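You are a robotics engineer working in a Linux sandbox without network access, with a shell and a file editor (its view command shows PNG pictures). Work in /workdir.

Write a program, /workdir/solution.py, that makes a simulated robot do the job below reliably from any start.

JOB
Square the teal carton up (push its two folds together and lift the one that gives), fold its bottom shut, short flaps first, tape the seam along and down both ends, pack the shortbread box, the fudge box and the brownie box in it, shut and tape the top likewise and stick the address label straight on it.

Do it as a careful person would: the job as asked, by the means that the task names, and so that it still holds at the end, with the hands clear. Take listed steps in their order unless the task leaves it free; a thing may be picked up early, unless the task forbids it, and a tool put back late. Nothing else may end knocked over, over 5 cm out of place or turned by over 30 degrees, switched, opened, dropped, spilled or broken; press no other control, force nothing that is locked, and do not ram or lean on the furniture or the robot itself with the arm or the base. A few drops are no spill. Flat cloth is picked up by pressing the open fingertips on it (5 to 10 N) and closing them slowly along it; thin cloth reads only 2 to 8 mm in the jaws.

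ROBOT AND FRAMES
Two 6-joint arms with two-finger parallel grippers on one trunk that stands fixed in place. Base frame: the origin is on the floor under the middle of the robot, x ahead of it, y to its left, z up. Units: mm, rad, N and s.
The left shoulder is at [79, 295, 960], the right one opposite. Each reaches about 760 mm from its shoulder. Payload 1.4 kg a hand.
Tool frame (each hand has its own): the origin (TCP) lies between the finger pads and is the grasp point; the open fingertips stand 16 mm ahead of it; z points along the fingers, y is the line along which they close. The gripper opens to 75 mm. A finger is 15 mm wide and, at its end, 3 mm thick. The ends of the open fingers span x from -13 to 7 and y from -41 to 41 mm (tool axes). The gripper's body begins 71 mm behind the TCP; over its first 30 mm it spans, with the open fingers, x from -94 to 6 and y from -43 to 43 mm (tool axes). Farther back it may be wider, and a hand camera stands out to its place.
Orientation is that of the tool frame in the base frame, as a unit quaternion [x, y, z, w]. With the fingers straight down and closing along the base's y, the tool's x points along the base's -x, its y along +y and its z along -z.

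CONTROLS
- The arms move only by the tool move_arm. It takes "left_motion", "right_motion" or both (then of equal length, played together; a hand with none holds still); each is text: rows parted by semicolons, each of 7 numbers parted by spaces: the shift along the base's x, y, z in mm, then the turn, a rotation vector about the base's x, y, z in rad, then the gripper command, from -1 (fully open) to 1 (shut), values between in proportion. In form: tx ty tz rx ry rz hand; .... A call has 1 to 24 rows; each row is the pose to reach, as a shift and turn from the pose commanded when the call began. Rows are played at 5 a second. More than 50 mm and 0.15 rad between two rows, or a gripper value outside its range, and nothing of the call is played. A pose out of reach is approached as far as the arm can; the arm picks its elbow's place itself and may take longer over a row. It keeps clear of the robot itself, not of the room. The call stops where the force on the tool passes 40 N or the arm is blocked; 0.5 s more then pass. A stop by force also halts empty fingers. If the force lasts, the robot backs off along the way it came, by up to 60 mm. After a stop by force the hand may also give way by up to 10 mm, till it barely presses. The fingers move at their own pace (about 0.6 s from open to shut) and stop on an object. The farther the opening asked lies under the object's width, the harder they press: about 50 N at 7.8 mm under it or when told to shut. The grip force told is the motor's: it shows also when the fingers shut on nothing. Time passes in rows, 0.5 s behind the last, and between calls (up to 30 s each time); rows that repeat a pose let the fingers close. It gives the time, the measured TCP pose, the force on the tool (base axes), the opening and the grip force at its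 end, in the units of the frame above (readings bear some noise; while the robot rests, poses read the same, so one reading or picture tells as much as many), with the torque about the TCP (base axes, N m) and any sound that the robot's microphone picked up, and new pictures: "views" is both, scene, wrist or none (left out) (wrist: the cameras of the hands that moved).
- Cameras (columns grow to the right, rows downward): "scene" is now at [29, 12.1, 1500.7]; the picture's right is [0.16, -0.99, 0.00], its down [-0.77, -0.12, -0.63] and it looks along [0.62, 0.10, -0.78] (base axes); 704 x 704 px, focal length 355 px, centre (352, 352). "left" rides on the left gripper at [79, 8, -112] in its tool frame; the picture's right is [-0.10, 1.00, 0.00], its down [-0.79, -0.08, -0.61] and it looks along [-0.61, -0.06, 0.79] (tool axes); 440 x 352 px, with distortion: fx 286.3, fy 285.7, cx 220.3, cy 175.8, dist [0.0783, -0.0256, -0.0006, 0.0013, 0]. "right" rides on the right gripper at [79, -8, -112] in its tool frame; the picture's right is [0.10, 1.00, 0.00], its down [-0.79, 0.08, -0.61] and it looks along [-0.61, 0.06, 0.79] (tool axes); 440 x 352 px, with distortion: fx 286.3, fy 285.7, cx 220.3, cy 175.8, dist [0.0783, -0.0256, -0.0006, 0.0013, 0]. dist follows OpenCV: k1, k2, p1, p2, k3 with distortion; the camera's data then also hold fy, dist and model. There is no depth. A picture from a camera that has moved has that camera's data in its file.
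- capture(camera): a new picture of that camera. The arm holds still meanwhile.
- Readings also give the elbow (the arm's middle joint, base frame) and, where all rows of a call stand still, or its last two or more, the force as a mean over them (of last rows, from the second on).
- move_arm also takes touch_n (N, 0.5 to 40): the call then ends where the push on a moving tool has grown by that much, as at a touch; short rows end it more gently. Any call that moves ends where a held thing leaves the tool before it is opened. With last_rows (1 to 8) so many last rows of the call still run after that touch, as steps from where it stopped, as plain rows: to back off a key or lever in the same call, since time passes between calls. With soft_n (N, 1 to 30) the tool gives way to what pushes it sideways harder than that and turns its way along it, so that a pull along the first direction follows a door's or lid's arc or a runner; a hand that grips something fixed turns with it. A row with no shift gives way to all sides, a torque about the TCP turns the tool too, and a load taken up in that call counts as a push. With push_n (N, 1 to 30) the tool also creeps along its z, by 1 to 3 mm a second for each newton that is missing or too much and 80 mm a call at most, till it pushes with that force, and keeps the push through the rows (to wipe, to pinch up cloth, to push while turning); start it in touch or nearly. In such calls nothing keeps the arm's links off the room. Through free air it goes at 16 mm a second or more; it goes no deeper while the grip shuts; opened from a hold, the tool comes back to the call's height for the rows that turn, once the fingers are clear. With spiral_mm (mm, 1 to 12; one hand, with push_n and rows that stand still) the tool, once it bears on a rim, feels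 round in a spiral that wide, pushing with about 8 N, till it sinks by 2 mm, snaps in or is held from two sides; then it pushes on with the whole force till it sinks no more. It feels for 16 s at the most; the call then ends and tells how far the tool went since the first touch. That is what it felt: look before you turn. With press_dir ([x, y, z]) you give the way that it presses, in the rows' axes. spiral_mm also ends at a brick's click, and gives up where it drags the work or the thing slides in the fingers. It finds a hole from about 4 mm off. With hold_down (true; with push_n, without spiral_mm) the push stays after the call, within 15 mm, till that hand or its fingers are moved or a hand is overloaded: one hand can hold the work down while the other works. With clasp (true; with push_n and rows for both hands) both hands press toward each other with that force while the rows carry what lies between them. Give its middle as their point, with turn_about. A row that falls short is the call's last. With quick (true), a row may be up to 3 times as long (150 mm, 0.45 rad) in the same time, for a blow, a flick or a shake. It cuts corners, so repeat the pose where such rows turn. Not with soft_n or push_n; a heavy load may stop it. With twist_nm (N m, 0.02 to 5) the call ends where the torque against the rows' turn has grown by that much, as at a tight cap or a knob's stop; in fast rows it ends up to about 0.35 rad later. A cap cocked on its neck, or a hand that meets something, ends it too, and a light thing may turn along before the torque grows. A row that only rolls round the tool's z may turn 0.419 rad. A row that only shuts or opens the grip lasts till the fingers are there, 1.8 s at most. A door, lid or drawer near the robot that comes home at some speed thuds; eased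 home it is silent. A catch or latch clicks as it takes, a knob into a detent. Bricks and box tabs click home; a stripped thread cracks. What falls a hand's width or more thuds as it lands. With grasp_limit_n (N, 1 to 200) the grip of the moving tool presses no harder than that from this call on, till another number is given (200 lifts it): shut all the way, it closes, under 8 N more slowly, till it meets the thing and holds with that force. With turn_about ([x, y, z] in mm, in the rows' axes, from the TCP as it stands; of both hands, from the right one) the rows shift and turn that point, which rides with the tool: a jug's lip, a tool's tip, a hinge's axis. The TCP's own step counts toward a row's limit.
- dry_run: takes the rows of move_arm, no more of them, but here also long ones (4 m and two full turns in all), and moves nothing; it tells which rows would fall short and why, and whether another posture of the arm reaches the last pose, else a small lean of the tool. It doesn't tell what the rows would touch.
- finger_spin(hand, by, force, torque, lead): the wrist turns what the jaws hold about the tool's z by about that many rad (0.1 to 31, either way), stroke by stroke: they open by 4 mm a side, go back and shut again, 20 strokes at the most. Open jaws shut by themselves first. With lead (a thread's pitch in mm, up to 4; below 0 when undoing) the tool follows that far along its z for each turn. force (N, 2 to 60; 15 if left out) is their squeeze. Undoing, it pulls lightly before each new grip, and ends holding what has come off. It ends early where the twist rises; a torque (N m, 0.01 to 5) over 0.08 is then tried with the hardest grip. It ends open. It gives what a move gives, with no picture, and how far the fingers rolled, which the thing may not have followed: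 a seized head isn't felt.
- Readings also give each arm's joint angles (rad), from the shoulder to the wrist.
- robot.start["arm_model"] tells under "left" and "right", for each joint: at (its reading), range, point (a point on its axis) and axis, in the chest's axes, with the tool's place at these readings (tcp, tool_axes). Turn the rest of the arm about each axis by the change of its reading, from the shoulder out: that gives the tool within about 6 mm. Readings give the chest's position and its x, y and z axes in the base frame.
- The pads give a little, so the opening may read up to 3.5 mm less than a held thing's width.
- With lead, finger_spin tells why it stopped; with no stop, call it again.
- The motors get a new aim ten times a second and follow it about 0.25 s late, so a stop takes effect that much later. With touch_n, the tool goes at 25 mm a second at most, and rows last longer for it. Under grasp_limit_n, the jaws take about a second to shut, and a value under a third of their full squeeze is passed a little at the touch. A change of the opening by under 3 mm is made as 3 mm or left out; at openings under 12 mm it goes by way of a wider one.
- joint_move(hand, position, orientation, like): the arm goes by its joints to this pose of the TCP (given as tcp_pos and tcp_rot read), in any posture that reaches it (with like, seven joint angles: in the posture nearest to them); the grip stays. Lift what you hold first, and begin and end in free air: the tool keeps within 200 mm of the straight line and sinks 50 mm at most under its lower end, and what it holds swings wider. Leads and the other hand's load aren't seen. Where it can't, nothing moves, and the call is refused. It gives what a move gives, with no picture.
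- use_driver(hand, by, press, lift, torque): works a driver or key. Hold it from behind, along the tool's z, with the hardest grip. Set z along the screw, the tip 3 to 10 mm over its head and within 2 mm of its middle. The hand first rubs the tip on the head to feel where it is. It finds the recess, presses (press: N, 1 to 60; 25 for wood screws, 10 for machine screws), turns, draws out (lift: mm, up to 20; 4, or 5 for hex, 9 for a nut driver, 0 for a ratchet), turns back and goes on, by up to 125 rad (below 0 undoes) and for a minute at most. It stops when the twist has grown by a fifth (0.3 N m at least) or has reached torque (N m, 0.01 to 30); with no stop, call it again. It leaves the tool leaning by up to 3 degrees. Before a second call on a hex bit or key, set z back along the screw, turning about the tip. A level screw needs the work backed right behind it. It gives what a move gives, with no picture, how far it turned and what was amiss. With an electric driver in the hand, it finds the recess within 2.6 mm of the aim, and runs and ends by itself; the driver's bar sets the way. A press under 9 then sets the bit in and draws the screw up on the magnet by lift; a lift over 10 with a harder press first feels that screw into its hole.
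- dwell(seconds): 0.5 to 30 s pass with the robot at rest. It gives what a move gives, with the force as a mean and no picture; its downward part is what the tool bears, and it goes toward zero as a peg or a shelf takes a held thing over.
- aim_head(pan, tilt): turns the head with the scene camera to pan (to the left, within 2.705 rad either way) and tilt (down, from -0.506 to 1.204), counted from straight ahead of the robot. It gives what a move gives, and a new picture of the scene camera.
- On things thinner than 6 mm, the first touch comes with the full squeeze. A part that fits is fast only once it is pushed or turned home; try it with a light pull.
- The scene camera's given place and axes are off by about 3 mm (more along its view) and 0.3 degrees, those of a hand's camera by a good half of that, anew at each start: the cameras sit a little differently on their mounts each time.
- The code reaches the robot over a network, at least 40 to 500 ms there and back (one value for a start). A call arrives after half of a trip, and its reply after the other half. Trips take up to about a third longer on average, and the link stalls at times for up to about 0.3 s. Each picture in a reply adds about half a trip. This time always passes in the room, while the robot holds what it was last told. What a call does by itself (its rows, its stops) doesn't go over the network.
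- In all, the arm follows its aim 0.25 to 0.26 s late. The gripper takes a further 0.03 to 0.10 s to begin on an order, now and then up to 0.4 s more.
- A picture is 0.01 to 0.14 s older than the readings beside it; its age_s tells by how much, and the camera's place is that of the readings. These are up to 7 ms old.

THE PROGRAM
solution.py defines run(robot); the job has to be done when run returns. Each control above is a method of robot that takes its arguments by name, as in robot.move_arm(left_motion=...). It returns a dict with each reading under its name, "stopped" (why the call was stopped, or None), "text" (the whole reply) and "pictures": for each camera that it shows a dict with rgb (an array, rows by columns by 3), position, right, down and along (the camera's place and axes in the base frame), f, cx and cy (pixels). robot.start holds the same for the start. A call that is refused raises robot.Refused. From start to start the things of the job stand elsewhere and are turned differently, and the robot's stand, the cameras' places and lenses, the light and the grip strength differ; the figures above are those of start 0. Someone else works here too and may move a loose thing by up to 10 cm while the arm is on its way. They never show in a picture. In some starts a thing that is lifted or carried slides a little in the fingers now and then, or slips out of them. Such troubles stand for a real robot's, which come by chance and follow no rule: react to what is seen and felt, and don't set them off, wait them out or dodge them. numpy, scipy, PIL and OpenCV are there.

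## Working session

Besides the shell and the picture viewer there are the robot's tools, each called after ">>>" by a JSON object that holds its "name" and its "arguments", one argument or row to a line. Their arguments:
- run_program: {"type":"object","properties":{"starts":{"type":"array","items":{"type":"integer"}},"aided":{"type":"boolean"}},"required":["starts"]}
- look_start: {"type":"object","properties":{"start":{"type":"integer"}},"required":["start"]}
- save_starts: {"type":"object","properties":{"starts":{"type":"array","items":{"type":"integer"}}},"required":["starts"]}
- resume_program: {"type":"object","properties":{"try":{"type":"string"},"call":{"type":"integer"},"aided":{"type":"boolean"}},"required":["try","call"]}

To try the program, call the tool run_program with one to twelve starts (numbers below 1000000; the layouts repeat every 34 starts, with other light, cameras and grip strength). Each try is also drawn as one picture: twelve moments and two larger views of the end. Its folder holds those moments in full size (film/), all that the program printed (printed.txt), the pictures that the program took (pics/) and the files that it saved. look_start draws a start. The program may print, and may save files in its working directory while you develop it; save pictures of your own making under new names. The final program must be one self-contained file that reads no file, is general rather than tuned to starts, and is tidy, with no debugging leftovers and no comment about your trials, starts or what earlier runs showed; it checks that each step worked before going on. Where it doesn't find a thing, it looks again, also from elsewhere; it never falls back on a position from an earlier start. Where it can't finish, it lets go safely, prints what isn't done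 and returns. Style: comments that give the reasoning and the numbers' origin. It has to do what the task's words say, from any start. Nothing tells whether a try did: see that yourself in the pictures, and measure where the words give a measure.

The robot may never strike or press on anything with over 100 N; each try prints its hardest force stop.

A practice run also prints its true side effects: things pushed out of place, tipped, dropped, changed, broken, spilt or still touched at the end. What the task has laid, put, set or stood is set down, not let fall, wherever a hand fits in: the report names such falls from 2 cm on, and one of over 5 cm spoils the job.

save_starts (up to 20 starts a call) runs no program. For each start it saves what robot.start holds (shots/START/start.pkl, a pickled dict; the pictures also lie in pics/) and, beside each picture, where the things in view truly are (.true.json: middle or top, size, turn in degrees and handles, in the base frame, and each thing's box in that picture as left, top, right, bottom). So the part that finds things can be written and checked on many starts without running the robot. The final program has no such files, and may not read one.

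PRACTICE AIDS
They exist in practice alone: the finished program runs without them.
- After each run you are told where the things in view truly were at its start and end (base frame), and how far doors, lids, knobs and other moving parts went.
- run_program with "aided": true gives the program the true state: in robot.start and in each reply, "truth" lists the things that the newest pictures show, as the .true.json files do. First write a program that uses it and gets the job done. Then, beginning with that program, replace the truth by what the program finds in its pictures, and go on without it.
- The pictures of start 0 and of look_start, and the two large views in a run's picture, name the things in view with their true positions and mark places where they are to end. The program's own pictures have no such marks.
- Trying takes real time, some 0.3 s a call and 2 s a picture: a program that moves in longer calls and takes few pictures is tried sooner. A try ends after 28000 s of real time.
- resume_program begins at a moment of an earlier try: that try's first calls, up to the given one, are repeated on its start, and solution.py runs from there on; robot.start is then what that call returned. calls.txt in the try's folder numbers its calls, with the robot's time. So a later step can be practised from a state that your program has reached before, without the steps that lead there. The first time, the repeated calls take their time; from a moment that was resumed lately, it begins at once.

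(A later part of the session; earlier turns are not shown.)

```bash
cd /workdir; wc -l v2/*.py; cat v2/h_job.py
```

```text
   200 v2/a_geo.py
   351 v2/b_arms.py
    37 v2/c1.py
   136 v2/c_things.py
   463 v2/d_eyes.py
   372 v2/e_steps.py
   248 v2/f_tape.py
   124 v2/g_pack.py
   870 v2/h_job.py
    15 v2/i_run.py
     5 v2/r1.py
    17 v2/r2.py
     6 v2/r3.py
    11 v2/r4.py
    20 v2/r5.py
    12 v2/r6.py
    12 v2/r7.py
    20 v2/r8.py
    15 v2/r9.py
    83 v2/x_dev.py
   130 v2/y1.py
    90 v2/y2.py
   132 v2/z_dev.py
  3369 total


# ----------------------------------------------------------------- the job

# At rest the hands are out to the sides, and the scene camera sees the whole table.
REST = {hand: Key(*forward(hand, vec(1.15 * SIDE[hand], -0.1, 1.7, 1.1, 0, 0))) for hand in HANDS}
UNKNOWN = Block((600, 0, TABLE + 45), np.eye(3), (800, 1600, 90))  # whatever may lie on the table


class Job:
    def __init__(self, robot):
        self.arms = Arms(robot)
        self.eyes = Eyes(self.arms)
        self.edge = self.corner = self.c = self.flat = self.station = self.gun_home = self.gun_work = None
        self.view = None  # the scene camera's last one with the hands at rest
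        self.keep_clear = []  # where no box may lie
        self.places = {}  # x, y and yaw of what lies on the table
        self.packed = {}  # toward which end of the carton each box lies
        self.carried = {}  # for a hand that has lifted a box or the gun: its name and the grip's key

    # ---- moving about

    def things(self, *but):
        return [leaflets(self.edge)] + [b for name, place in self.places.items() if name not in but for b in solid(name, place)]

    def blocks(self, *but):
        return self.things(*but) + self.c.blocks()

    def park(self, *hands, blocks=()):
        goals = {hand: REST[hand] for hand in hands or HANDS if norm(self.arms.goal[hand].p - REST[hand].p) > 1}
        if goals:
            travel(self.arms, self.blocks() + list(blocks), **goals)
        for hand in set(goals) & set(self.arms.stopped):
            self.arms.resume(hand)

    def reach(self, blocks=None, held=None, **goals):
        """Take hands to their keys, with the other one at rest."""
        for hand in set(HANDS) - set(goals):
            self.park(hand)
        travel(self.arms, blocks or self.blocks(), held, **goals)
        self.arms.settle(*goals)

    def put_back(self, hand):
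        """What is in the jaws is set down where it was taken."""
        name, grip = self.carried[hand]
        held = gun_held() if name == 'tape gun' else box_held(box_at(name, *self.places[name]), grip)
        travel(self.arms, self.blocks(name), {hand: held}, **{hand: grip.but(70 * Z)})
        self.arms.move(10, **{hand: [grip.but(10 * Z), grip, grip.but(weight=0)]})
        free = grip.but(weight=0, width=min(75, self.arms.opening(hand) + 26))
        del self.carried[hand]
        self.arms.move(20, **{hand: [free] * 3 + [free.but(90 * Z)]})

    def let_go(self):
        """What is still in the jaws is put back; empty hands relax, open and draw back by the first way that is free."""
        arms = self.arms
        for hand in HANDS:
            for _ in range(3):
                with suppress(Trouble):
                    if hand in self.carried:
                        arms.move(**{hand: [arms.goal[hand].but(width=0)] * 7})
                        if arms.opening(hand) < 15:
                            del self.carried[hand]
                        else:
                            self.put_back(hand)
            if hand in self.carried:
                raise Trouble('the %s could not be put back' % self.carried[hand][0])
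            if norm(arms.goal[hand].p - REST[hand].p) > 1:
                key = Key(*arms.pose(hand), min(75, arms.opening(hand) + 25))
                try:
                    arms.move(12, **{hand: [key] * 3})
                except Trouble:  # where the robot aims now is in doubt
                    arms.restart(hand, key.width)
                    arms.resume(hand)
                for way in [part * unit(way) for part in (60, 30) for way in (Z / 2 - key.R[:, 2], Z, -key.R[:, 2], X + Z)]:
                    with suppress(Trouble):
                        arms.move(12, **{hand: key.but(way)})
                        break

    def attempt(self, step, *args, look=None, tries=4):
        """A step that went wrong is begun anew, after a fresh look."""
        for turn in range(tries):
            try:
                if turn:
                    self.let_go()
                    (look or self.see_carton)()
                return step(*args)
            except Trouble as trouble:
                if turn == tries - 1:
                    raise
                print('trying again:', trouble)

    def hold(self, hand, width, what, askew=0):
        """Check that the jaws have shut on something so thick; the pads give by up to 3.5 mm."""
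        if not max(width - 6, 1) < self.arms.opening(hand) < width + 3 + askew:
            raise Trouble('the %s is not in the jaws' % what)

    # ---- looking

    def look_at(self, x, y, height, distance, avoid=(), blocks=()):
        at, blocks = vec(x, y, TABLE + height), self.blocks() + [UNKNOWN, *blocks]
        hand, key = plan_look(at, distance, blocks, self.c.blocks() if self.c.turns and height < 100 else [], avoid)
        self.reach(blocks, **{hand: key})
        return self.eyes.look(hand)

    def locate(self, name):
        """The scene camera suggests where a thing lies, and a hand's camera confirms it; else that one searches the table.

        Glare may wash a thing out or fake one, so a doubtful sight counts only if one from elsewhere agrees.
        """
        height, size = LOOKS[name][2:4]
        last = [(self.places.pop(name), 0.5)] if name in self.places else []
        self.park(blocks=[UNKNOWN])
        guesses, sights = find(self.eyes.look(), name, self.edge)[:3] + last, []
        sweep = [(self.edge + x, y) for y in (150, -100, -350, -550) for x in (100, 280)]
        while len(sights) < 16 and (guesses or sweep):
            guesses = [g for g in guesses if sum(norm((place - g[0])[:2]) < 30 for place, *_ in sights) < (3 if g[1] > 0.4 else 1)]
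            guesses.sort(key=lambda g: g[1])
            if guesses and (guesses[-1][1] > 0.35 or len(sweep) in (0, 8) and not sights):
                guess = guesses.pop()[0]
                earlier = [sight for sight in sights if norm((sight[0] - guess)[:2]) < 30]
                view = self.look_at(*guess[:2], height, 200 + 1.2 * size, [eye for *_, eye in earlier])
                place, share = confirm(view, name, guess)
                agreeing = [(good, other) for other, good, _ in earlier if min(good, share) > 0.4 and norm((other - place)[:2]) < 8]
                if share > 0.7 or agreeing:
                    self.places[name] = max(agreeing + [(share, place)], key=lambda sight: sight[0])[1]
                    return
                sights.append((place if share > 0.4 else guess, share, view.eye))
                guesses += [(place, share)] * bool(share > 0.4)
            elif sweep:
                view = self.look_at(*sweep.pop(0), height, 330)
            else:
                break
            guesses += find(view, name, self.edge)[:1]
        place, share, _ = max(sights, key=lambda sight: sight[1], default=(None, 0, None))
        if share < 0.45:
            raise Trouble('the %s was not found' % name)
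        self.places[name] = place

    def look_again(self, hand, name, span=20, turn=0.15):
        """From just before the grip, where the arm's errors are nearly those of the grip itself."""
        model, view = handle_parts if name == 'tape gun' else LOOKS[name][0], self.eyes.look(hand)
        place, share = fit(view, model, self.places[name], span, turn)
        # Glare may wash out most of a thing, but the rest would hardly fit just there by chance.
        if share < (0.25 if norm((place - self.places[name])[:2]) < 12 else 0.45):
            raise Trouble('the %s has moved' % name)
        self.places[name] = place

    def watch(self, view):
        """Someone else may move a loose thing: one that shows better elsewhere is located anew, and a box put out of the way."""
        for name in [name for name in (*BOXES, 'tape gun') if name in self.places]:
            model, here = LOOKS[name][0], self.places[name]
            there, share = fit(view, model, here, 110, 0.5)
            if norm((there - here)[:2]) > 20 and share * view.coverage(model(*there)) > max(0.3, fit(view, model, here, 10, 0.1)[1] + 0.2):
                self.places[name] = there
                self.locate(name)
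                if name in BOXES:
                    self.clear_away(name, self.keep_clear)
                else:
                    self.gun_to_work()
                self.park()
                return True
        return False

    def see_carton(self, *states):
        """Find the carton near where it should be, in the one of these states that fits best."""
        states = states or [self.c]
        self.park(blocks=[b for c in states for b in c.blocks()])
        self.view = view = self.eyes.look()
        for span, turn in ((30, 0.2), (140, 0.7)):
            c, share = likeliest(view, states, span, turn)
            if share > 0.65:
                break
        if share < 0.5:
            self.c = states[0]
            raise Trouble('the carton does not look as it should')
        self.c = c
        return self.see_carton() if self.watch(view) else view

    def carton_unmoved(self):
        if has_moved(self.c, self.view, self.eyes.look()):
            raise Trouble('the carton has moved')

    def find_flat(self):
        travel(self.arms, [UNKNOWN], **REST)
        self.view = view = self.eyes.look()
        self.edge = table_edge(view)
        found = find(view, 'carton', self.edge)
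        if not found or found[0][1] < 0.5:
            raise Trouble('the flat carton was not found')
        self.c = flat_at(*found[0][0])
        return view

    def calibrate(self, views, blocks, near):
        """The hands are read up to 6 degrees off; their cameras' views of the flat carton tell by how much."""
        for hand in HANDS:
            for key in calibration_keys(hand, self.c, blocks, near):
                self.reach(blocks, **{hand: key})
                views.append(self.eyes.look(hand))
        self.park(blocks=blocks)
        self.carton_unmoved()
        self.c, shares = self.eyes.calibrate(views, self.c)
        views[1:] = [view for view, share in zip(views[1:], shares[1:]) if share > 0.3]
        if min(sum(view.camera == hand for view in views) for hand in HANDS) < 3:
            raise Trouble('the hands\' cameras disagree')

    def survey(self):
        self.arms.robot.aim_head(pan=-0.1, tilt=1.0)
        views = [self.find_flat()]
        self.calibrate(views, self.things() + [UNKNOWN], False)
        for place, _ in find(views[0], 'tray', self.edge)[:1]:
            self.places['tray'] = place
        for name in ('label', *BOXES, 'tape gun'):
            self.locate(name)
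        self.calibrate(views, self.blocks(), True)
        self.see_carton()
        self.choose_places()

    def choose_places(self):
        """The carton's places, standing and flat, and the gun's; each of them keeps 290 mm from the gun's."""
        def gun_place(carton_y):
            return work_place(gun, carton_y - 290, [leaflets(self.edge)] + disc((*self.station[:2], TABLE), 150, 400))
        gun = self.places['tape gun']
        self.corner = vec(self.edge, gun[1] - 100)  # the table goes on for at least 115 mm beyond the gun
        self.choose_station(-np.inf)
        gun_y = gun_place(self.station[1] - 5)[1]
        self.choose_station(gun_y)
        self.flat = self.flat_place(gun_y)
        self.gun_work = gun_place(min(gun_y + 290, self.flat.middle[1]))

    def choose_station(self, gun_y):
        """The standing carton keeps off the leaflet, the label's feeder and the gun's nose.

        Where that brings it nearer to the robot it also goes to the right, so that the gun passes the robot's body.
        """
        x = min(max(self.edge + 145, STATION[0]), self.edge + DEPTH - 144)
        feeder = solid('label', self.places['label'])[0]
        for y in np.linspace(STATION[1] - 2 * max(0, STATION[0] - x), -190, 9):  # the left hand reaches no farther
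            if Carton(0, 0, best_yaw(x, y), 3, np.pi / 2).moved_to(vec(x, y)).body().gap(feeder) > 45:
                break
        y = max(y, gun_y + 300)
        self.station = vec(x, y, best_yaw(x, y))

    def flat_place(self, gun_y):
        """Where both hands get at the flat carton: square to the table, or turned so that the left hand passes the label's feeder."""
        (x, y, _), feeder = self.station, solid('label', self.places['label'])
        things, found = [leaflets(self.edge), *feeder], []
        for yaw, far_corner in ((-90, 142), (-80, 168), (-71, 188)):
            for aside in np.arange(max(gun_y + 290, y - 75, -235), -280, -5):
                flat = flat_at(min(x, 475, self.edge + DEPTH - far_corner), aside, rad(yaw))
                if footprint(flat).gap(feeder[0]) > 12:
                    break
            found.append((min(plan_swing(with_flap(flat, RAISED), things)[2].min(), plan_pry(flat, things)[1].min() - 3), flat))
            if found[-1][0] > 10:
                break
        return max(found, key=lambda rated: rated[0])[1]

    # ---- making room

    def flat_stages(self, to):
        start, end = [vec(*c.middle[:2], c.yaw) for c in (self.c, to)]
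        return [flat_at(*place) for place in np.linspace(start, end, 5)]

    def slide_flat(self, to):
        """Both hands press on the flat carton and draw it along, till the joints' readings show that they have gone the whole way."""
        arms, paths = self.arms, plan_slide(self.flat_stages(to), self.things())[0]

        def both(keys_of):
            arms.move(8, **{hand: keys_of(i, paths[hand]) for i, hand in enumerate(HANDS)})

        def tips():
            return vec([arms.pose(hand)[0] * (1, 1, 0) for hand in HANDS])
        self.reach(**{hand: keys[0].but(45 * Z, force=ZERO) for hand, keys in paths.items()})
        self.carton_unmoved()
        both(lambda i, keys: [keys[0].but(force=ZERO), keys[0]])
        ways = vec([keys[-1].p - keys[0].p for keys in paths.values()])
        goals, pulls = tips() + ways, 0.5 * SLIDE_N * ways / np.maximum(norm(ways), 10)[:, None]  # card rubs with half of the load
        both(lambda i, keys: [key.but(force=key.force + pulls[i]) for key in keys[1:]])
        for _ in range(4):
            misses = goals - tips()
            if norm(misses).max() < 7:
                break
            pulls = pulls + 0.1 * misses
            both(lambda i, keys: [keys[-1].but(force=keys[-1].force + pulls[i])] * 2)
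        misses = goals - tips()
        both(lambda i, keys: [keys[-1].but(up * Z - misses[i], force=part * keys[-1].force) for up, part in ((0, 1), (0, 0), (40, 0))])
        self.see_carton(to.but(flaps=self.c.flaps))
< truncated lines 312-596 >
...walls(self.c)[::-1]:
            self.bend_to(wall, rad(36))

    # ---- taping

    def grip_gun(self, key):
        self.arms.move(15, right=[key.but(up * Z, width=48, weight=0) for up in (50, 0)])
        self.arms.jaws('right', 0, grasp_limit_n=200)
        self.hold('right', HANDLE.size[1], 'tape gun')
        if self.gun_home is None:
            self.gun_home = self.places['tape gun']

    def pivot_gun(self, to):
        self.reach(right=plan_pivot(self.places['tape gun'], to, self.blocks('tape gun'))[0][0].but(70 * Z, width=48))
        before = self.places['tape gun']
        self.look_again('right', 'tape gun')
        # The handle's ends hardly show from here, so only what is seen across it counts.
        along = heading(before[2])
        self.places['tape gun'] -= ((self.places['tape gun'] - before) @ along) * along
        keys = plan_pivot(self.places['tape gun'], to, self.blocks('tape gun'))[0]
        self.grip_gun(keys[0])
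        self.arms.move(20, right=keys)
        self.arms.jaws('right', 48)
        self.arms.move(right=keys[-1].but(80 * Z, width=48))
        self.places['tape gun'] = to

    def move_gun(self, to):
        for name in BOXES:
            if name in self.places and self.meets(name, self.gun_room(to)):
                self.clear_away(name, self.keep_clear + self.gun_room(to))
        self.attempt(self.pivot_gun, to, look=lambda: self.locate('tape gun'))

    def gun_to_work(self):
        if self.gun_work is not None and norm((self.places['tape gun'] - self.gun_work) / (25, 25, 0.2)) > 1:
            self.move_gun(self.gun_work)

    def take_gun(self):
        self.gun_to_work()
        self.reach(right=gun_key(*gun_at(*self.places['tape gun'])).but(80 * Z, width=48, weight=0))
        self.look_again('right', 'tape gun')
        key = gun_key(*gun_at(*self.places['tape gun']))
        self.grip_gun(key)
        self.carried['right'] = ['tape gun', key]
        self.arms.move(18, right=[key.but(weight=2.5)] + [key.but(up * Z) for up in (10, 20, 100)])
        travel(self.arms, self.blocks('tape gun'), {'right': gun_held()}, right=tape_key(self.c, vec(-WALL - 50, 0, -LEG), rad(80)))
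        self.hold('right', HANDLE.size[1], 'tape gun')

    def shut_long(self):
        """The left hand's two fingertips straddle both long flaps, press them down and keep them there."""
        arms, things = self.arms, self.things('tape gun')
        travel(arms, self.blocks('tape gun'), left=plan_seam(self.c, things)[0].but(40 * Z, force=ZERO))
        arms.settle('left')
        seen, share = fit_carton(self.eyes.look('left'), self.c, 15, 0.05)
        if share > 0.6:
            self.c = seen
        if np.ptp(long_edges(self.c)) > 66:
            raise Trouble('the long flaps stand too far apart')
        keys = plan_seam(self.c, things)
        arms.move(10, left=keys[0].but(28 * Z, force=ZERO))
        arms.settle('left')
        arms.move(10, left=keys[0].but(force=ZERO))
        arms.move(8, left=keys)
        view, sunk = self.eyes.look(), keys[-1].p[2] - arms.pose('left')[0][2]
        seen, share = fit_carton(view, folded(self.c, WALLS, np.pi / 2), 25, 0.1)
        if share < 0.45 or abs(sunk - 5) > 12 or stands_up(view, seen) > 0.6:
            raise Trouble('the long flaps are not shut')
        self.c = seen

    def run_tape(self):
        """Up the right end, along the seam and down the left end; the roller's touches tell where the faces are.

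        Tells whether the tape was heard to unroll on all three, and the roller kept to its way.
        """
        arms, c, things = self.arms, self.c, self.things('tape gun')
        roller, first, press = Roller(arms, c), rad(85), -5 * Z
        for push in (3.5, 4.5, 5.5):
            for gap in (15, 6):
                roller.go(-WALL - gap, -LEG, first, free='xz')
            roller.go(-WALL, -LEG, first, push * X, 'z')
            start = roller.place()[0]
            roller.go(start, -25, first, push * X, 'z')
            roller.go(start, -2, first, push * X)
            if roller.has_heard('rip'):
                break
            roller.go(-WALL - 15, -2, first)
        else:
            raise Trouble('the tape does not stick')
        # It is lifted round the corner, since pressing on that would push the carton away.
        roller.go(start - 1, -2, first)
        for x, z, force in ((0, 18, ZERO), (16, 18, ZERO), (16, ROLLER, press / 2), (16, ROLLER, press)):
            roller.go(start + x, z, first + x / 460, force, 'x')
        for x, pitch in ((-75, 95), (-45, 105)):
            roller.go(x, ROLLER, rad(pitch), press, 'x')
        # The tape holds the flaps now; the left hand makes way, and steadies the carton against the tape's pull.
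        off = arms.goal['left'].but(force=ZERO)
        roller.insist(8, left=[off, off.but(30 * Z)])
        steady = plan_steady(c, things)[0]
        off = steady.but(force=ZERO)
        travel(arms, things + c.blocks(), left=off.but(25 * Z))
        roller.insist(6, left=[off, steady])
        end, roller.skew = start + 2 * WALL, gun_skew(c)
        for x, pitch in ((0, rad(118)), (40, rad(132)), (75, LAST_PITCH)):
            roller.go(x, ROLLER, pitch, press, 'x')
        top = roller.place()[2] - ROLLER
        roller.go(end - 24, ROLLER, LAST_PITCH, press)
        good = roller.has_heard('rip') and abs(top) < 10 and abs(roller.place()[1]) < 12
        for x, z, free in ((-22, 15, 'x'), (4, 15, 'xz'), (4, -10, 'xz')):
            roller.go(end + x, top + z, LAST_PITCH, free=free)
        for z in (-10, -18, -26):
            roller.go(end, top + z, LAST_PITCH, -2.5 * X, 'z')
            wall = roller.place()[0]
            roller.go(wall, top + z, LAST_PITCH, -4 * X, 'z')
            if roller.place()[2] < top - 2:
                break
            roller.go(end + 4, top + z, LAST_PITCH)  # it has climbed onto the lid
        end = wall
        for z in (-30, 2 - LEG):
            roller.go(end, top + z, LAST_PITCH, -4 * X)
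        good = good and roller.has_heard('rip') and not roller.has_heard('snap') and roller.place()[2] < top + 15 - LEG
        # Tipping the gun back brings its blade onto the tape.
        for pitch in rad([138, 130, 122, 114, 106]):
            roller.go(end, top + 2 - LEG, pitch, -4 * X)
            if roller.has_heard('snap'):
                break
        # The gun goes back over the carton, as far as the arm reaches, before the left hand lets go.
        back = next((x for x in range(-200, 0, 40) if solve('right', [tape_key(c, vec(x, 0, 70), rad(80))])[2][0] > 0.1), 0)
        with suppress(Trouble):
            roller.go(end + 10, -LEG, pitch + rad(8))
            roller.go(WALL + 40, -LEG, pitch + rad(8))
            roller.go(WALL + 40, 60, rad(110), step=15)
            roller.go(back, 70, rad(80), step=25)
            roller.insist(35, left=[off, off.but(30 * Z)])
            self.park('left')
        self.let_go()
        return good

    def tape(self):
        """A strip that doesn't both feel and look right gets a second one over it."""
        def look():
            self.see_carton(self.c, *[folded(self.c, long_walls(self.c), rad(angle)) for angle in (48, 90)])
            self.locate('tape gun')

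        def strip():
            self.bend_long()
            self.take_gun()
            self.shut_long()
            return self.run_tape(), taped(self.see_carton(), self.c)
        if not all(self.attempt(strip, look=look)) and not any(self.attempt(strip, look=look)):
            raise Trouble('the tape does not lie well')

    def put_gun_back(self):
        self.gun_work = None
        self.move_gun(self.gun_home)

    # ---- turning over and packing

    def see_tumbled(self, *states, most=3):
        """Lying and standing, the carton has nearly the same outline; a second view from elsewhere tells them apart."""
        self.park(blocks=[b for c in states for b in c.blocks()])
        view = self.eyes.look()
        for span, turn in ((90, 0.5), (190, 0.9)):
            fits = sorted([fit_carton(view, c, span, turn) for c in states], key=lambda fitted: -fitted[1])[:most]
            if fits[0][1] > 0.6:
                break
        side = self.look_at(*fits[0][0].middle[:2], 110, 380, [view.eye], [b for c, _ in fits for b in c.blocks()])
        self.c = max(fits, key=lambda fitted: fitted[1] + fit_carton(side, fitted[0], 12, 0.05)[1])[0]
        self.see_carton()

    def lay_down(self, to):
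        arms, keys = self.arms, plan_lay_down(self.c, to, self.things())[0]
        self.reach(**{hand: k[0] for hand, k in keys.items()})
        self.carton_unmoved()
        arms.move(8, **{hand: k[1:3] for hand, k in keys.items()})
        self.c = to
        arms.move(5, **{hand: k[3:7] for hand, k in keys.items()})
        arms.wait(1.5)
        if norm(arms.pose('left')[0] - arms.pose('right')[0]) < LONG - 15:
            raise Trouble('the carton slipped from between the hands')
        arms.move(4, **{hand: k[7] for hand, k in keys.items()})
        arms.move(8, **{hand: k[8:] for hand, k in keys.items()})

    def quarter_turn(self):
        c, (x, y, yaw) = self.c, self.station
        # It is laid with its open end toward the robot, where a hand gets at the upper flap, and well beside the label's feeder.
        feeder = solid('label', self.places['label'])[0].corners()[:, 1].min()
        lying = c.but(turns=2, yaw=-np.pi / 2).moved_to(vec(x + 10, min(y + 15, feeder - LONG / 2 - 40)))
        upright = c.but(turns=3, yaw=yaw).moved_to(self.station)
        if c.turns == 2:
            hand, keys, margin, _ = plan_upright(c, upright, self.things())
            if margin.min() > 5 or norm(c.middle - lying.middle) < 25 and abs(c.yaw - lying.yaw) < 0.2:
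                return self.stand_upright(upright, hand, keys)
        return c.turns == 3 or self.lay_down(lying)

    def stand_upright(self, to, hand, keys):
        self.grip_flap(hand, keys)
        self.arms.move(15, **{hand: keys[3:10]})
        self.c = to
        self.hold(hand, CARD, 'flap')
        self.arms.move(6, **{hand: keys[10]})
        self.arms.move(15, **{hand: keys[11:12] * 2 + keys[12:]})

    def turn_over(self):
        def look():
            self.see_tumbled(*[self.c.but(turns=turns).moved_to(self.c.middle) for turns in range(max(1, self.c.turns - 1), 4)])
        for _ in range(6):
            self.attempt(self.quarter_turn, look=look)
            look()
            if self.c.turns == 3:
                return
        raise Trouble('the carton did not turn over')

    def pack_box(self, name):
        arms, c = self.arms, self.c
        ends = [-self.packed['fudge box']] if name == 'brownie box' else [1, -1]
        for _ in range(4):
            box = box_at(name, *self.places[name])
            (take, end), v, margin = plan_pack(c, box, name, ends, self.things(name))
            if margin.min() > 5:
                break
            self.relay(name, disc(c.middle, 150, 400))
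        self.grab('right', name, lambda box: pack_grip(box, name, take, *v))
        keys = [k.but(weight=1.0) for k in pack_keys(c, name, end, *v)]
        travel(arms, self.blocks(name), {'right': box_held(box, pack_grip(box, name, take, *v))}, right=keys[0])
        arms.settle('right')
        self.hold('right', box.size[1], name)
        arms.move(10, right=keys[1:])
        self.hold('right', box.size[1], name)
        if arms.pose('right')[0][2] > keys[-1].p[2] + 12:
            arms.move(10, right=keys[-2::-1])
            raise Trouble('the %s did not go down in the carton' % name)
        keys = [k.but(weight=0, width=box.size[1] + 7) for k in keys[::-1]]
        self.carried.clear()
        del self.places[name]
        self.packed[name] = end
        arms.move(12, right=keys[:1] * 4 + keys[1:])

    def pack(self):
        def look():
            """A box that has slid out of the jaws may lie in the carton already."""
            self.see_carton()
            if name not in self.packed:
                self.locate(name)
                if self.c.body().distance(vec(*self.places[name][:2], self.c.middle[2])) < 0:
                    self.packed[name] = np.sign((self.places.pop(name) - self.c.middle)[:2] @ self.c.R[:2, 0])
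        for name in BOXES:
            self.attempt(self.centre, 1 + bool(self.packed))
            self.attempt(lambda: name in self.packed or self.pack_box(name), look=look)
            self.attempt(self.see_carton)

    # ---- labelling

    def take_label(self):
        self.locate('label')
        label = label_at(*self.places['label'])
        side, dip, _ = plan_label(label, self.c, self.things('label') + solid('label', self.places['label'])[:1])
        key = pinch_key(label, side, dip)
        self.reach(left=key.but(-40 * key.R[:, 2]))
        self.arms.move(8, left=key)
        self.arms.jaws('left', 0, grasp_limit_n=200)
        self.arms.move(6, left=peel_keys(label, key))
        return side

    def lay_label(self):
        side = self.take_label()
        keys = lay_keys(self.c, side, LAYING)
        self.reach(held={'left': vec([[0, 0, z, 25] for z in (25, 60)])}, left=keys[0])
        self.arms.move(5, left=keys[1:])
        keys = [k.but(width=10) for k in lay_keys(self.c, side, ((78, 8), (100, 10), (120, 50)))]
        self.arms.move(5, left=keys[:1] * 3 + keys[1:])
        return self.see_label()

    def see_label(self):
        """Where the label lies on the lid."""
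        view, aim = self.see_carton(), label_place(self.c)

        def label(x, y, yaw):
            return Block((x, y, aim.middle[2]), spin(2, yaw), aim.size)
        for _ in range(2):
            place, share = fit(view, lambda *v: [(label(*v), 'white', '')], vec(*aim.middle[:2], self.c.yaw), 40, 0.5)
            if share > 0.65:  # the shiny tape alone fits up to a half
                return label(*place)
            view = self.look_at(*aim.middle[:2], aim.middle[2] - TABLE, 260, [view.eye])
        raise Trouble('the label is not on the carton')

    def stick_label(self):
        keys = plan_press(self.attempt(self.lay_label), self.things())[0]
        self.reach(left=keys[0].but(30 * Z, force=ZERO))
        for key in keys:
            off = key.but(force=ZERO)
            self.arms.move(8, left=[off.but(15 * Z), off, key, key, off, off.but(15 * Z)])
        askew = abs(np.degrees(azimuth(self.see_label().R[:, 0]) - self.c.yaw))
        self.park()
        if askew > 8:
            raise Trouble('the label sticks askew by %d degrees' % askew)

    def steps(self):
        return [('look the table over', lambda: self.attempt(self.survey, look=self.find_flat, tries=3)), ('make room', self.make_room), ('square the carton up', self.square),
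                ('fold the bottom', self.fold), ('tape the bottom', self.tape), ('turn the carton over', self.turn_over),
                ('pack the boxes', self.pack), ('fold the top', self.fold), ('tape the top', self.tape),
                ('put the tape gun back', self.put_gun_back), ('stick the label on', self.stick_label)]
```

```bash
cd /workdir; cat v2/f_tape.py
```

```text
# ------------------------------------------------------------------ taping

ROLLER = 12.0
GUN_BALLS = vec([[x, 29, 0, 19] for x in (-280, -250, -220, -190)] + [[0, 0, z, 13] for z in (-17, 17)] + [[-40, 22, 0, 30]]
                + [[-113 + 25 * np.cos(a), 58 + 25 * np.sin(a), 0, 38] for a in rad(np.arange(0, 360, 60))])


def gun_grip(lean, way, along):
    """Fingertips and tool axes, in the gun's axes, for a grip on its handle; way 1 has the camera toward the nose."""
    return vec(along - 235, 29, -17), axes(vec(np.sin(lean), 0, -np.cos(lean)), x=way * X)


GRIP_POINT, GRIP_AXES = gun_grip(rad(10), 1, 52)


def gun_key(roller, G, force=ZERO):
    p, R = roller + G @ GRIP_POINT, G @ GRIP_AXES
    return Key(p, R, 0, force, cross(roller - p, force) / 1000, GUN_WEIGHT, (GUN_CENTRE - GRIP_POINT) @ GRIP_AXES)


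def gun_held():
    return np.column_stack([(GUN_BALLS[:, :3] - GRIP_POINT) @ GRIP_AXES, GUN_BALLS[:, 3]])


def pivot_keys(place, to, way, lean):
    """The gun is turned and slid where it lies."""
    p, R = gun_grip(lean, way, 40)
    return [Key(roller + G @ p + 3 * Z, G @ R) for roller, G in (gun_at(*now) for now in np.linspace(place, to, 9))]


def plan_pivot(place, to, blocks):
    def margins(way, v):
        keys = [k.but(width=48) for k in pivot_keys(place, to, way, *v)[::4]]
        return np.r_[rate({'right': keys + [k.but(70 * Z) for k in keys[::2]]}, blocks, spare=40), 40 - 30 * abs(v[0])]
    way, v, margin = best_of(margins, [(way, [0], [-0.6], [0.6]) for way in (1, -1)], 25)
    return pivot_keys(place, to, way, *v), margin


STATION = vec(475, -135)  # where both arms reach the standing carton best


def work_place(place, leftmost, blocks):
    """The wrist can't roll to the working grip until the gun's nose points well to the left; a far gun comes nearer too."""
    def worth(to):
        key = gun_key(*gun_at(*to))
        nose = min(b.distance(gun_at(*to)[0]) for b in blocks) - 10
        return merit(np.r_[rate({'right': [key, key.but(100 * Z)]}, blocks, spare=40), nose]) - norm((to - place) * (0.08, 0.08, 8))
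    # It also makes way for the carton, by 90 mm at most: the table goes on for at least 115 mm beyond it.
    ys = np.maximum(np.minimum(place[1] + vec(0, 35, 70), leftmost), place[1] - 90)
    return max((vec(place[0] - x, y, yaw) for x in (0, 35, 70) for y in set(ys) for yaw in rad(np.arange(35, 100, 8))), key=worth)


def gun_axes(ahead, pitch):
    """The gun standing on its roller; at a pitch over a right angle its handle leans ahead."""
    nose, side = ahead * np.cos(pitch) - Z * np.sin(pitch), cross(Z, ahead)
    return np.column_stack([nose, cross(side, nose), side])


def lid(c):
    """The middle of the seam on a standing carton whose upper flaps are shut."""
    return c.middle + (RIM['long'] + CARD / 2) * Z


WALL = LONG / 2 + CARD + ROLLER  # from the middle of the seam to the roller on an end wall
LEG = 50.0  # of tape down each end
LAST_PITCH = rad(146)  # at less than 135 degrees the blade meets the far wall


def best_yaw(x, y):
    """With the seam pointing at the left shoulder, the right wrist passes between the body and the left elbow."""
    return azimuth(vec(x, y, 0) - shoulder('left') - 15 * Y)


def gun_skew(c):
    """On a carton that is turned too far to the right, the gun is held askew at the seam's end."""
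    return np.clip(best_yaw(*c.middle[:2]) - rad(3) - c.yaw, 0, rad(6))


def tape_axes(c):
    """x along the seam, toward the left end, and z up."""
    return axes(Z, x=-c.R[:, 0])


def tape_key(c, at, pitch, force=ZERO, skew=0.0):
    """The roller at a place and with a force, both in the seam's axes."""
    F = tape_axes(c)
    return gun_key(lid(c) + F @ at, spin(2, skew) @ gun_axes(F[:, 0], pitch), F @ force)


def long_edges(c):
    """Where the free edges of the near and the far long flap stand, across the seam."""
    return vec([side * ((SHORT + CARD) / 2 - FLAP * np.sin(c.flaps[upper_end(c), wall])) for side, wall in zip((-1, 1), long_walls(c))])


def seam_key(c, dip, angle):
    """The left hand's fingertips, one on each long flap 60 mm from its crease, near the left end; at first they are centred on the gap."""
    aside = np.interp(angle, rad([40, 64]), (long_edges(c).mean(), 0))
    p = lid(c) - 60 * c.R[:, 0] + aside * cross(Z, c.R[:, 0]) + (60 * np.cos(angle) + 7 * np.cos(dip)) * Z
    width = min(75, SHORT + CARD - 120 * np.sin(angle))
    return Key(p, axes(heading(c.yaw, dip), y=cross(Z, c.R[:, 0])), width, -14 * np.sin(angle) * Z)


def plan_seam(c, things):
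    def keys(dip):
        return [seam_key(c, dip, angle) for angle in rad([40, 52, 64, 76, 90])]

    def worth(dip):
        return 20 * dip + min(15, rate({'left': keys(dip) + [keys(dip)[0].but(40 * Z, force=ZERO)]}, things).min())
    return keys(max(rad([50, 46, 42, 38, 34, 30]), key=worth))


def stands_up(view, c):
    """How teal the picture is where the near long flap, had the fingers missed it, would show beyond the shut carton."""
    flap = folded(c, WALLS, rad(50)).panels()[upper_end(c), long_walls(c)[0]]
    points = vec([flap.at(x, y, 0) for x in np.linspace(-95, 95, 39) for y in np.linspace(0, 32, 8)])
    return view.amount('teal', points[first_hit(view.eye, points - 15 * Z - view.eye, carton_parts(c))[0] == ''])


def steady_key(c, v):
    """The left hand presses on the far flap, clear of the gun."""
    along, aside, turn, dip, roll = v
    z = heading(c.yaw + turn, dip)
    R = axes(z, y=cross(Z, z)) @ spin(2, roll)
    return Key(lid(c) - along * c.R[:, 0] + aside * cross(Z, c.R[:, 0]) + R @ (np.clip(3 * R[2], -1, 1) * (7, 3, 0)), R, 0, -13 * Z)


def plan_steady(c, things):
    way = (0, ROLLER, rad(118)), (WALL + 10, 18, LAST_PITCH), (WALL, -LEG, LAST_PITCH)
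    keys = [tape_key(c, vec(x, 0, z), pitch, -4 * Z, gun_skew(c)) for x, z, pitch in way]
    body, gun = [c.body()], gun_held()

    def margins(_, v):
        key = steady_key(c, v)
        hand = arm_balls('left', solve('left', [key])[0], np.zeros(1))[0]
        gap = min((cdist(k.p + gun[:, :3] @ k.R.T, hand) - RADII - gun[:, 3:]).min() for k in keys)
        return np.r_[rate({'left': [key] * 3, 'right': keys}, things, lambda i: body, 25), gap]
    choices = [(None, [70, 55, -0.55, 0.55, roll], [20, 40, -1.2, 0.45, -2], [80, 58, 0.3, 1.3, 2]) for roll in (-1.3, -0.5, 0.3)]
    _, v, margin = best_of(margins, choices, 150)
    return steady_key(c, v), margin


class Roller:
    """Leads the gun's roller by the joints' readings, in the seam's axes, and listens to the tape."""

    def __init__(self, arms, c):
        self.arms, self.c = arms, c
        self.offset, self.skew, self.heard = np.zeros(3), 0.0, ''

    def place(self):
        tip, R = self.arms.pose('right')
        return (tip - R @ GRIP_AXES.T @ GRIP_POINT - lid(self.c)) @ tape_axes(self.c)

    def has_heard(self, sound):
        """Whether that sound was made since the last time of asking."""
        heard, self.heard = self.heard, self.heard.replace(sound, '')
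        return sound in heard

    def insist(self, step, **paths):
        """While the tape joins gun and carton there is no way back, so a move that was stopped is made again."""
        for left in (2, 1, 0):
            try:
                return self.arms.move(step, **paths)
            except Trouble as trouble:
                if not left or self.arms.opening('right') < 15 or isinstance(trouble, Short):
                    raise
            finally:
                self.heard += ''.join(line for line in self.arms.reading['text'].splitlines() if line.startswith('heard'))

    def swing(self, angle):
        """Turn the gun about the upright through its roller."""
        key, turn = self.arms.goal['right'], spin(2, angle)
        roller = key.p - key.R @ GRIP_AXES.T @ GRIP_POINT
        self.skew += angle
        with suppress(Short):
            self.insist(30, right=key.but(p=roller + turn @ (key.p - roller), R=turn @ key.R))

    def go(self, x, z, pitch, force=ZERO, free='', step=8):
        """What the roller misses across the seam, and along the axes named free, is made up for in the next move.

        Where the robot keeps the hand off its other arm or its body, 3 degrees of skew give it 17 mm more room.
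        """
        aim = vec(x, 0, z)
        for left in (3, 2, 1, 0):
            try:
                self.insist(step, right=tape_key(self.c, aim + self.offset, pitch, force, self.skew))
                break
            except Short as short:
                if not left:
                    raise
                self.swing(rad(3 if 'other arm' in str(short) else -3))
        self.offset -= 0.6 * (self.place() - aim) * ['x' in free, True, 'z' in free]


def taped(view, c):
    """Whether both ends and the middle of the seam look less teal than the flaps beside them."""
    def teal(x, ys):
        return view.amount('teal', [lid(c) + tape_axes(c) @ vec(x + dx, y, 0) for dx in (-15, 0, 15) for y in ys])
    return all(teal(x, (-8, 0, 8)) < 0.15 + 0.5 * teal(x, (-52, -44, 44, 52)) for x in (-80, 0, 80))


# ---------------------------------------------------------------- labelling

LABEL_ASIDE = 42.0  # from the seam, on the flap toward the robot, as the leaflet shows it
# The fingertips' way as the label is laid: back from where its far end is to lie, and up from the lid.
LAYING = ((61, 70), (61, 52), (62, 44), (68, 35), (73, 24), (77, 12), (78, 5))


def pinch_key(label, side, dip):
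    """The jaws above and below the label's overhanging end, 12 mm in."""
    return Key(label.at(-33, 0, -2), axes(heading(azimuth(label.R[:, 0]), dip), x=side * label.R[:, 1]), 26)


def peel_keys(label, key):
    return [key.but(label.R @ vec(shift), width=0) for shift in ((-5, 0, 10), (-10, 0, 25), (-30, 0, 55), (-50, 0, 75))]


def label_place(c):
    return Block(lid(c) - LABEL_ASIDE * cross(Z, c.R[:, 0]), spin(2, c.yaw), (90, 56, 0.3))


def lay_keys(c, side, way):
    """The label hangs from the jaws; its far end sticks first, and the rest is lowered without slack."""
    place = label_place(c)
    R = axes(heading(c.yaw, rad(30)), x=side * place.R[:, 1])
    return [Key(place.at(45 - back, 0, up), R) for back, up in way]


def plan_label(label, c, things):
    def margins(side, v):
        key = pinch_key(label, side, *v)
        return np.r_[rate({'left': [key.but(-40 * key.R[:, 2]), key, peel_keys(label, key)[-1]]}, things + [c.body()], spare=30),
                     rate({'left': lay_keys(c, side, LAYING[::6])}, things, lambda i: [c.body()], 30), 30 - 60 * abs(v[0] - 0.42)]
    side, v, margin = best_of(margins, [(side, [0.42], [0.25], [0.55]) for side in (1, -1)], 20)
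    return side, v[0], margin


def plan_press(label, blocks):
    """The left hand's fingertips side by side, at three places along the label."""
    def keys(v):
        return [press_key(label.at(x, 0, 0), *v, 26, 6) for x in (30, 0, -30)]

    def margins(v):
        return np.r_[rate({'left': keys(v)[::2] + [k.but(40 * Z, force=ZERO) for k in keys(v)[::2]]}, blocks, spare=25, table=False), 30 * v[1]]
    yaw = azimuth(label.R[:, 0])
    v, margin = best(margins, [yaw, 0.85], [yaw - 0.3, 0.6], [yaw + 0.3, 1.5], 60)
    return keys(v), margin
```

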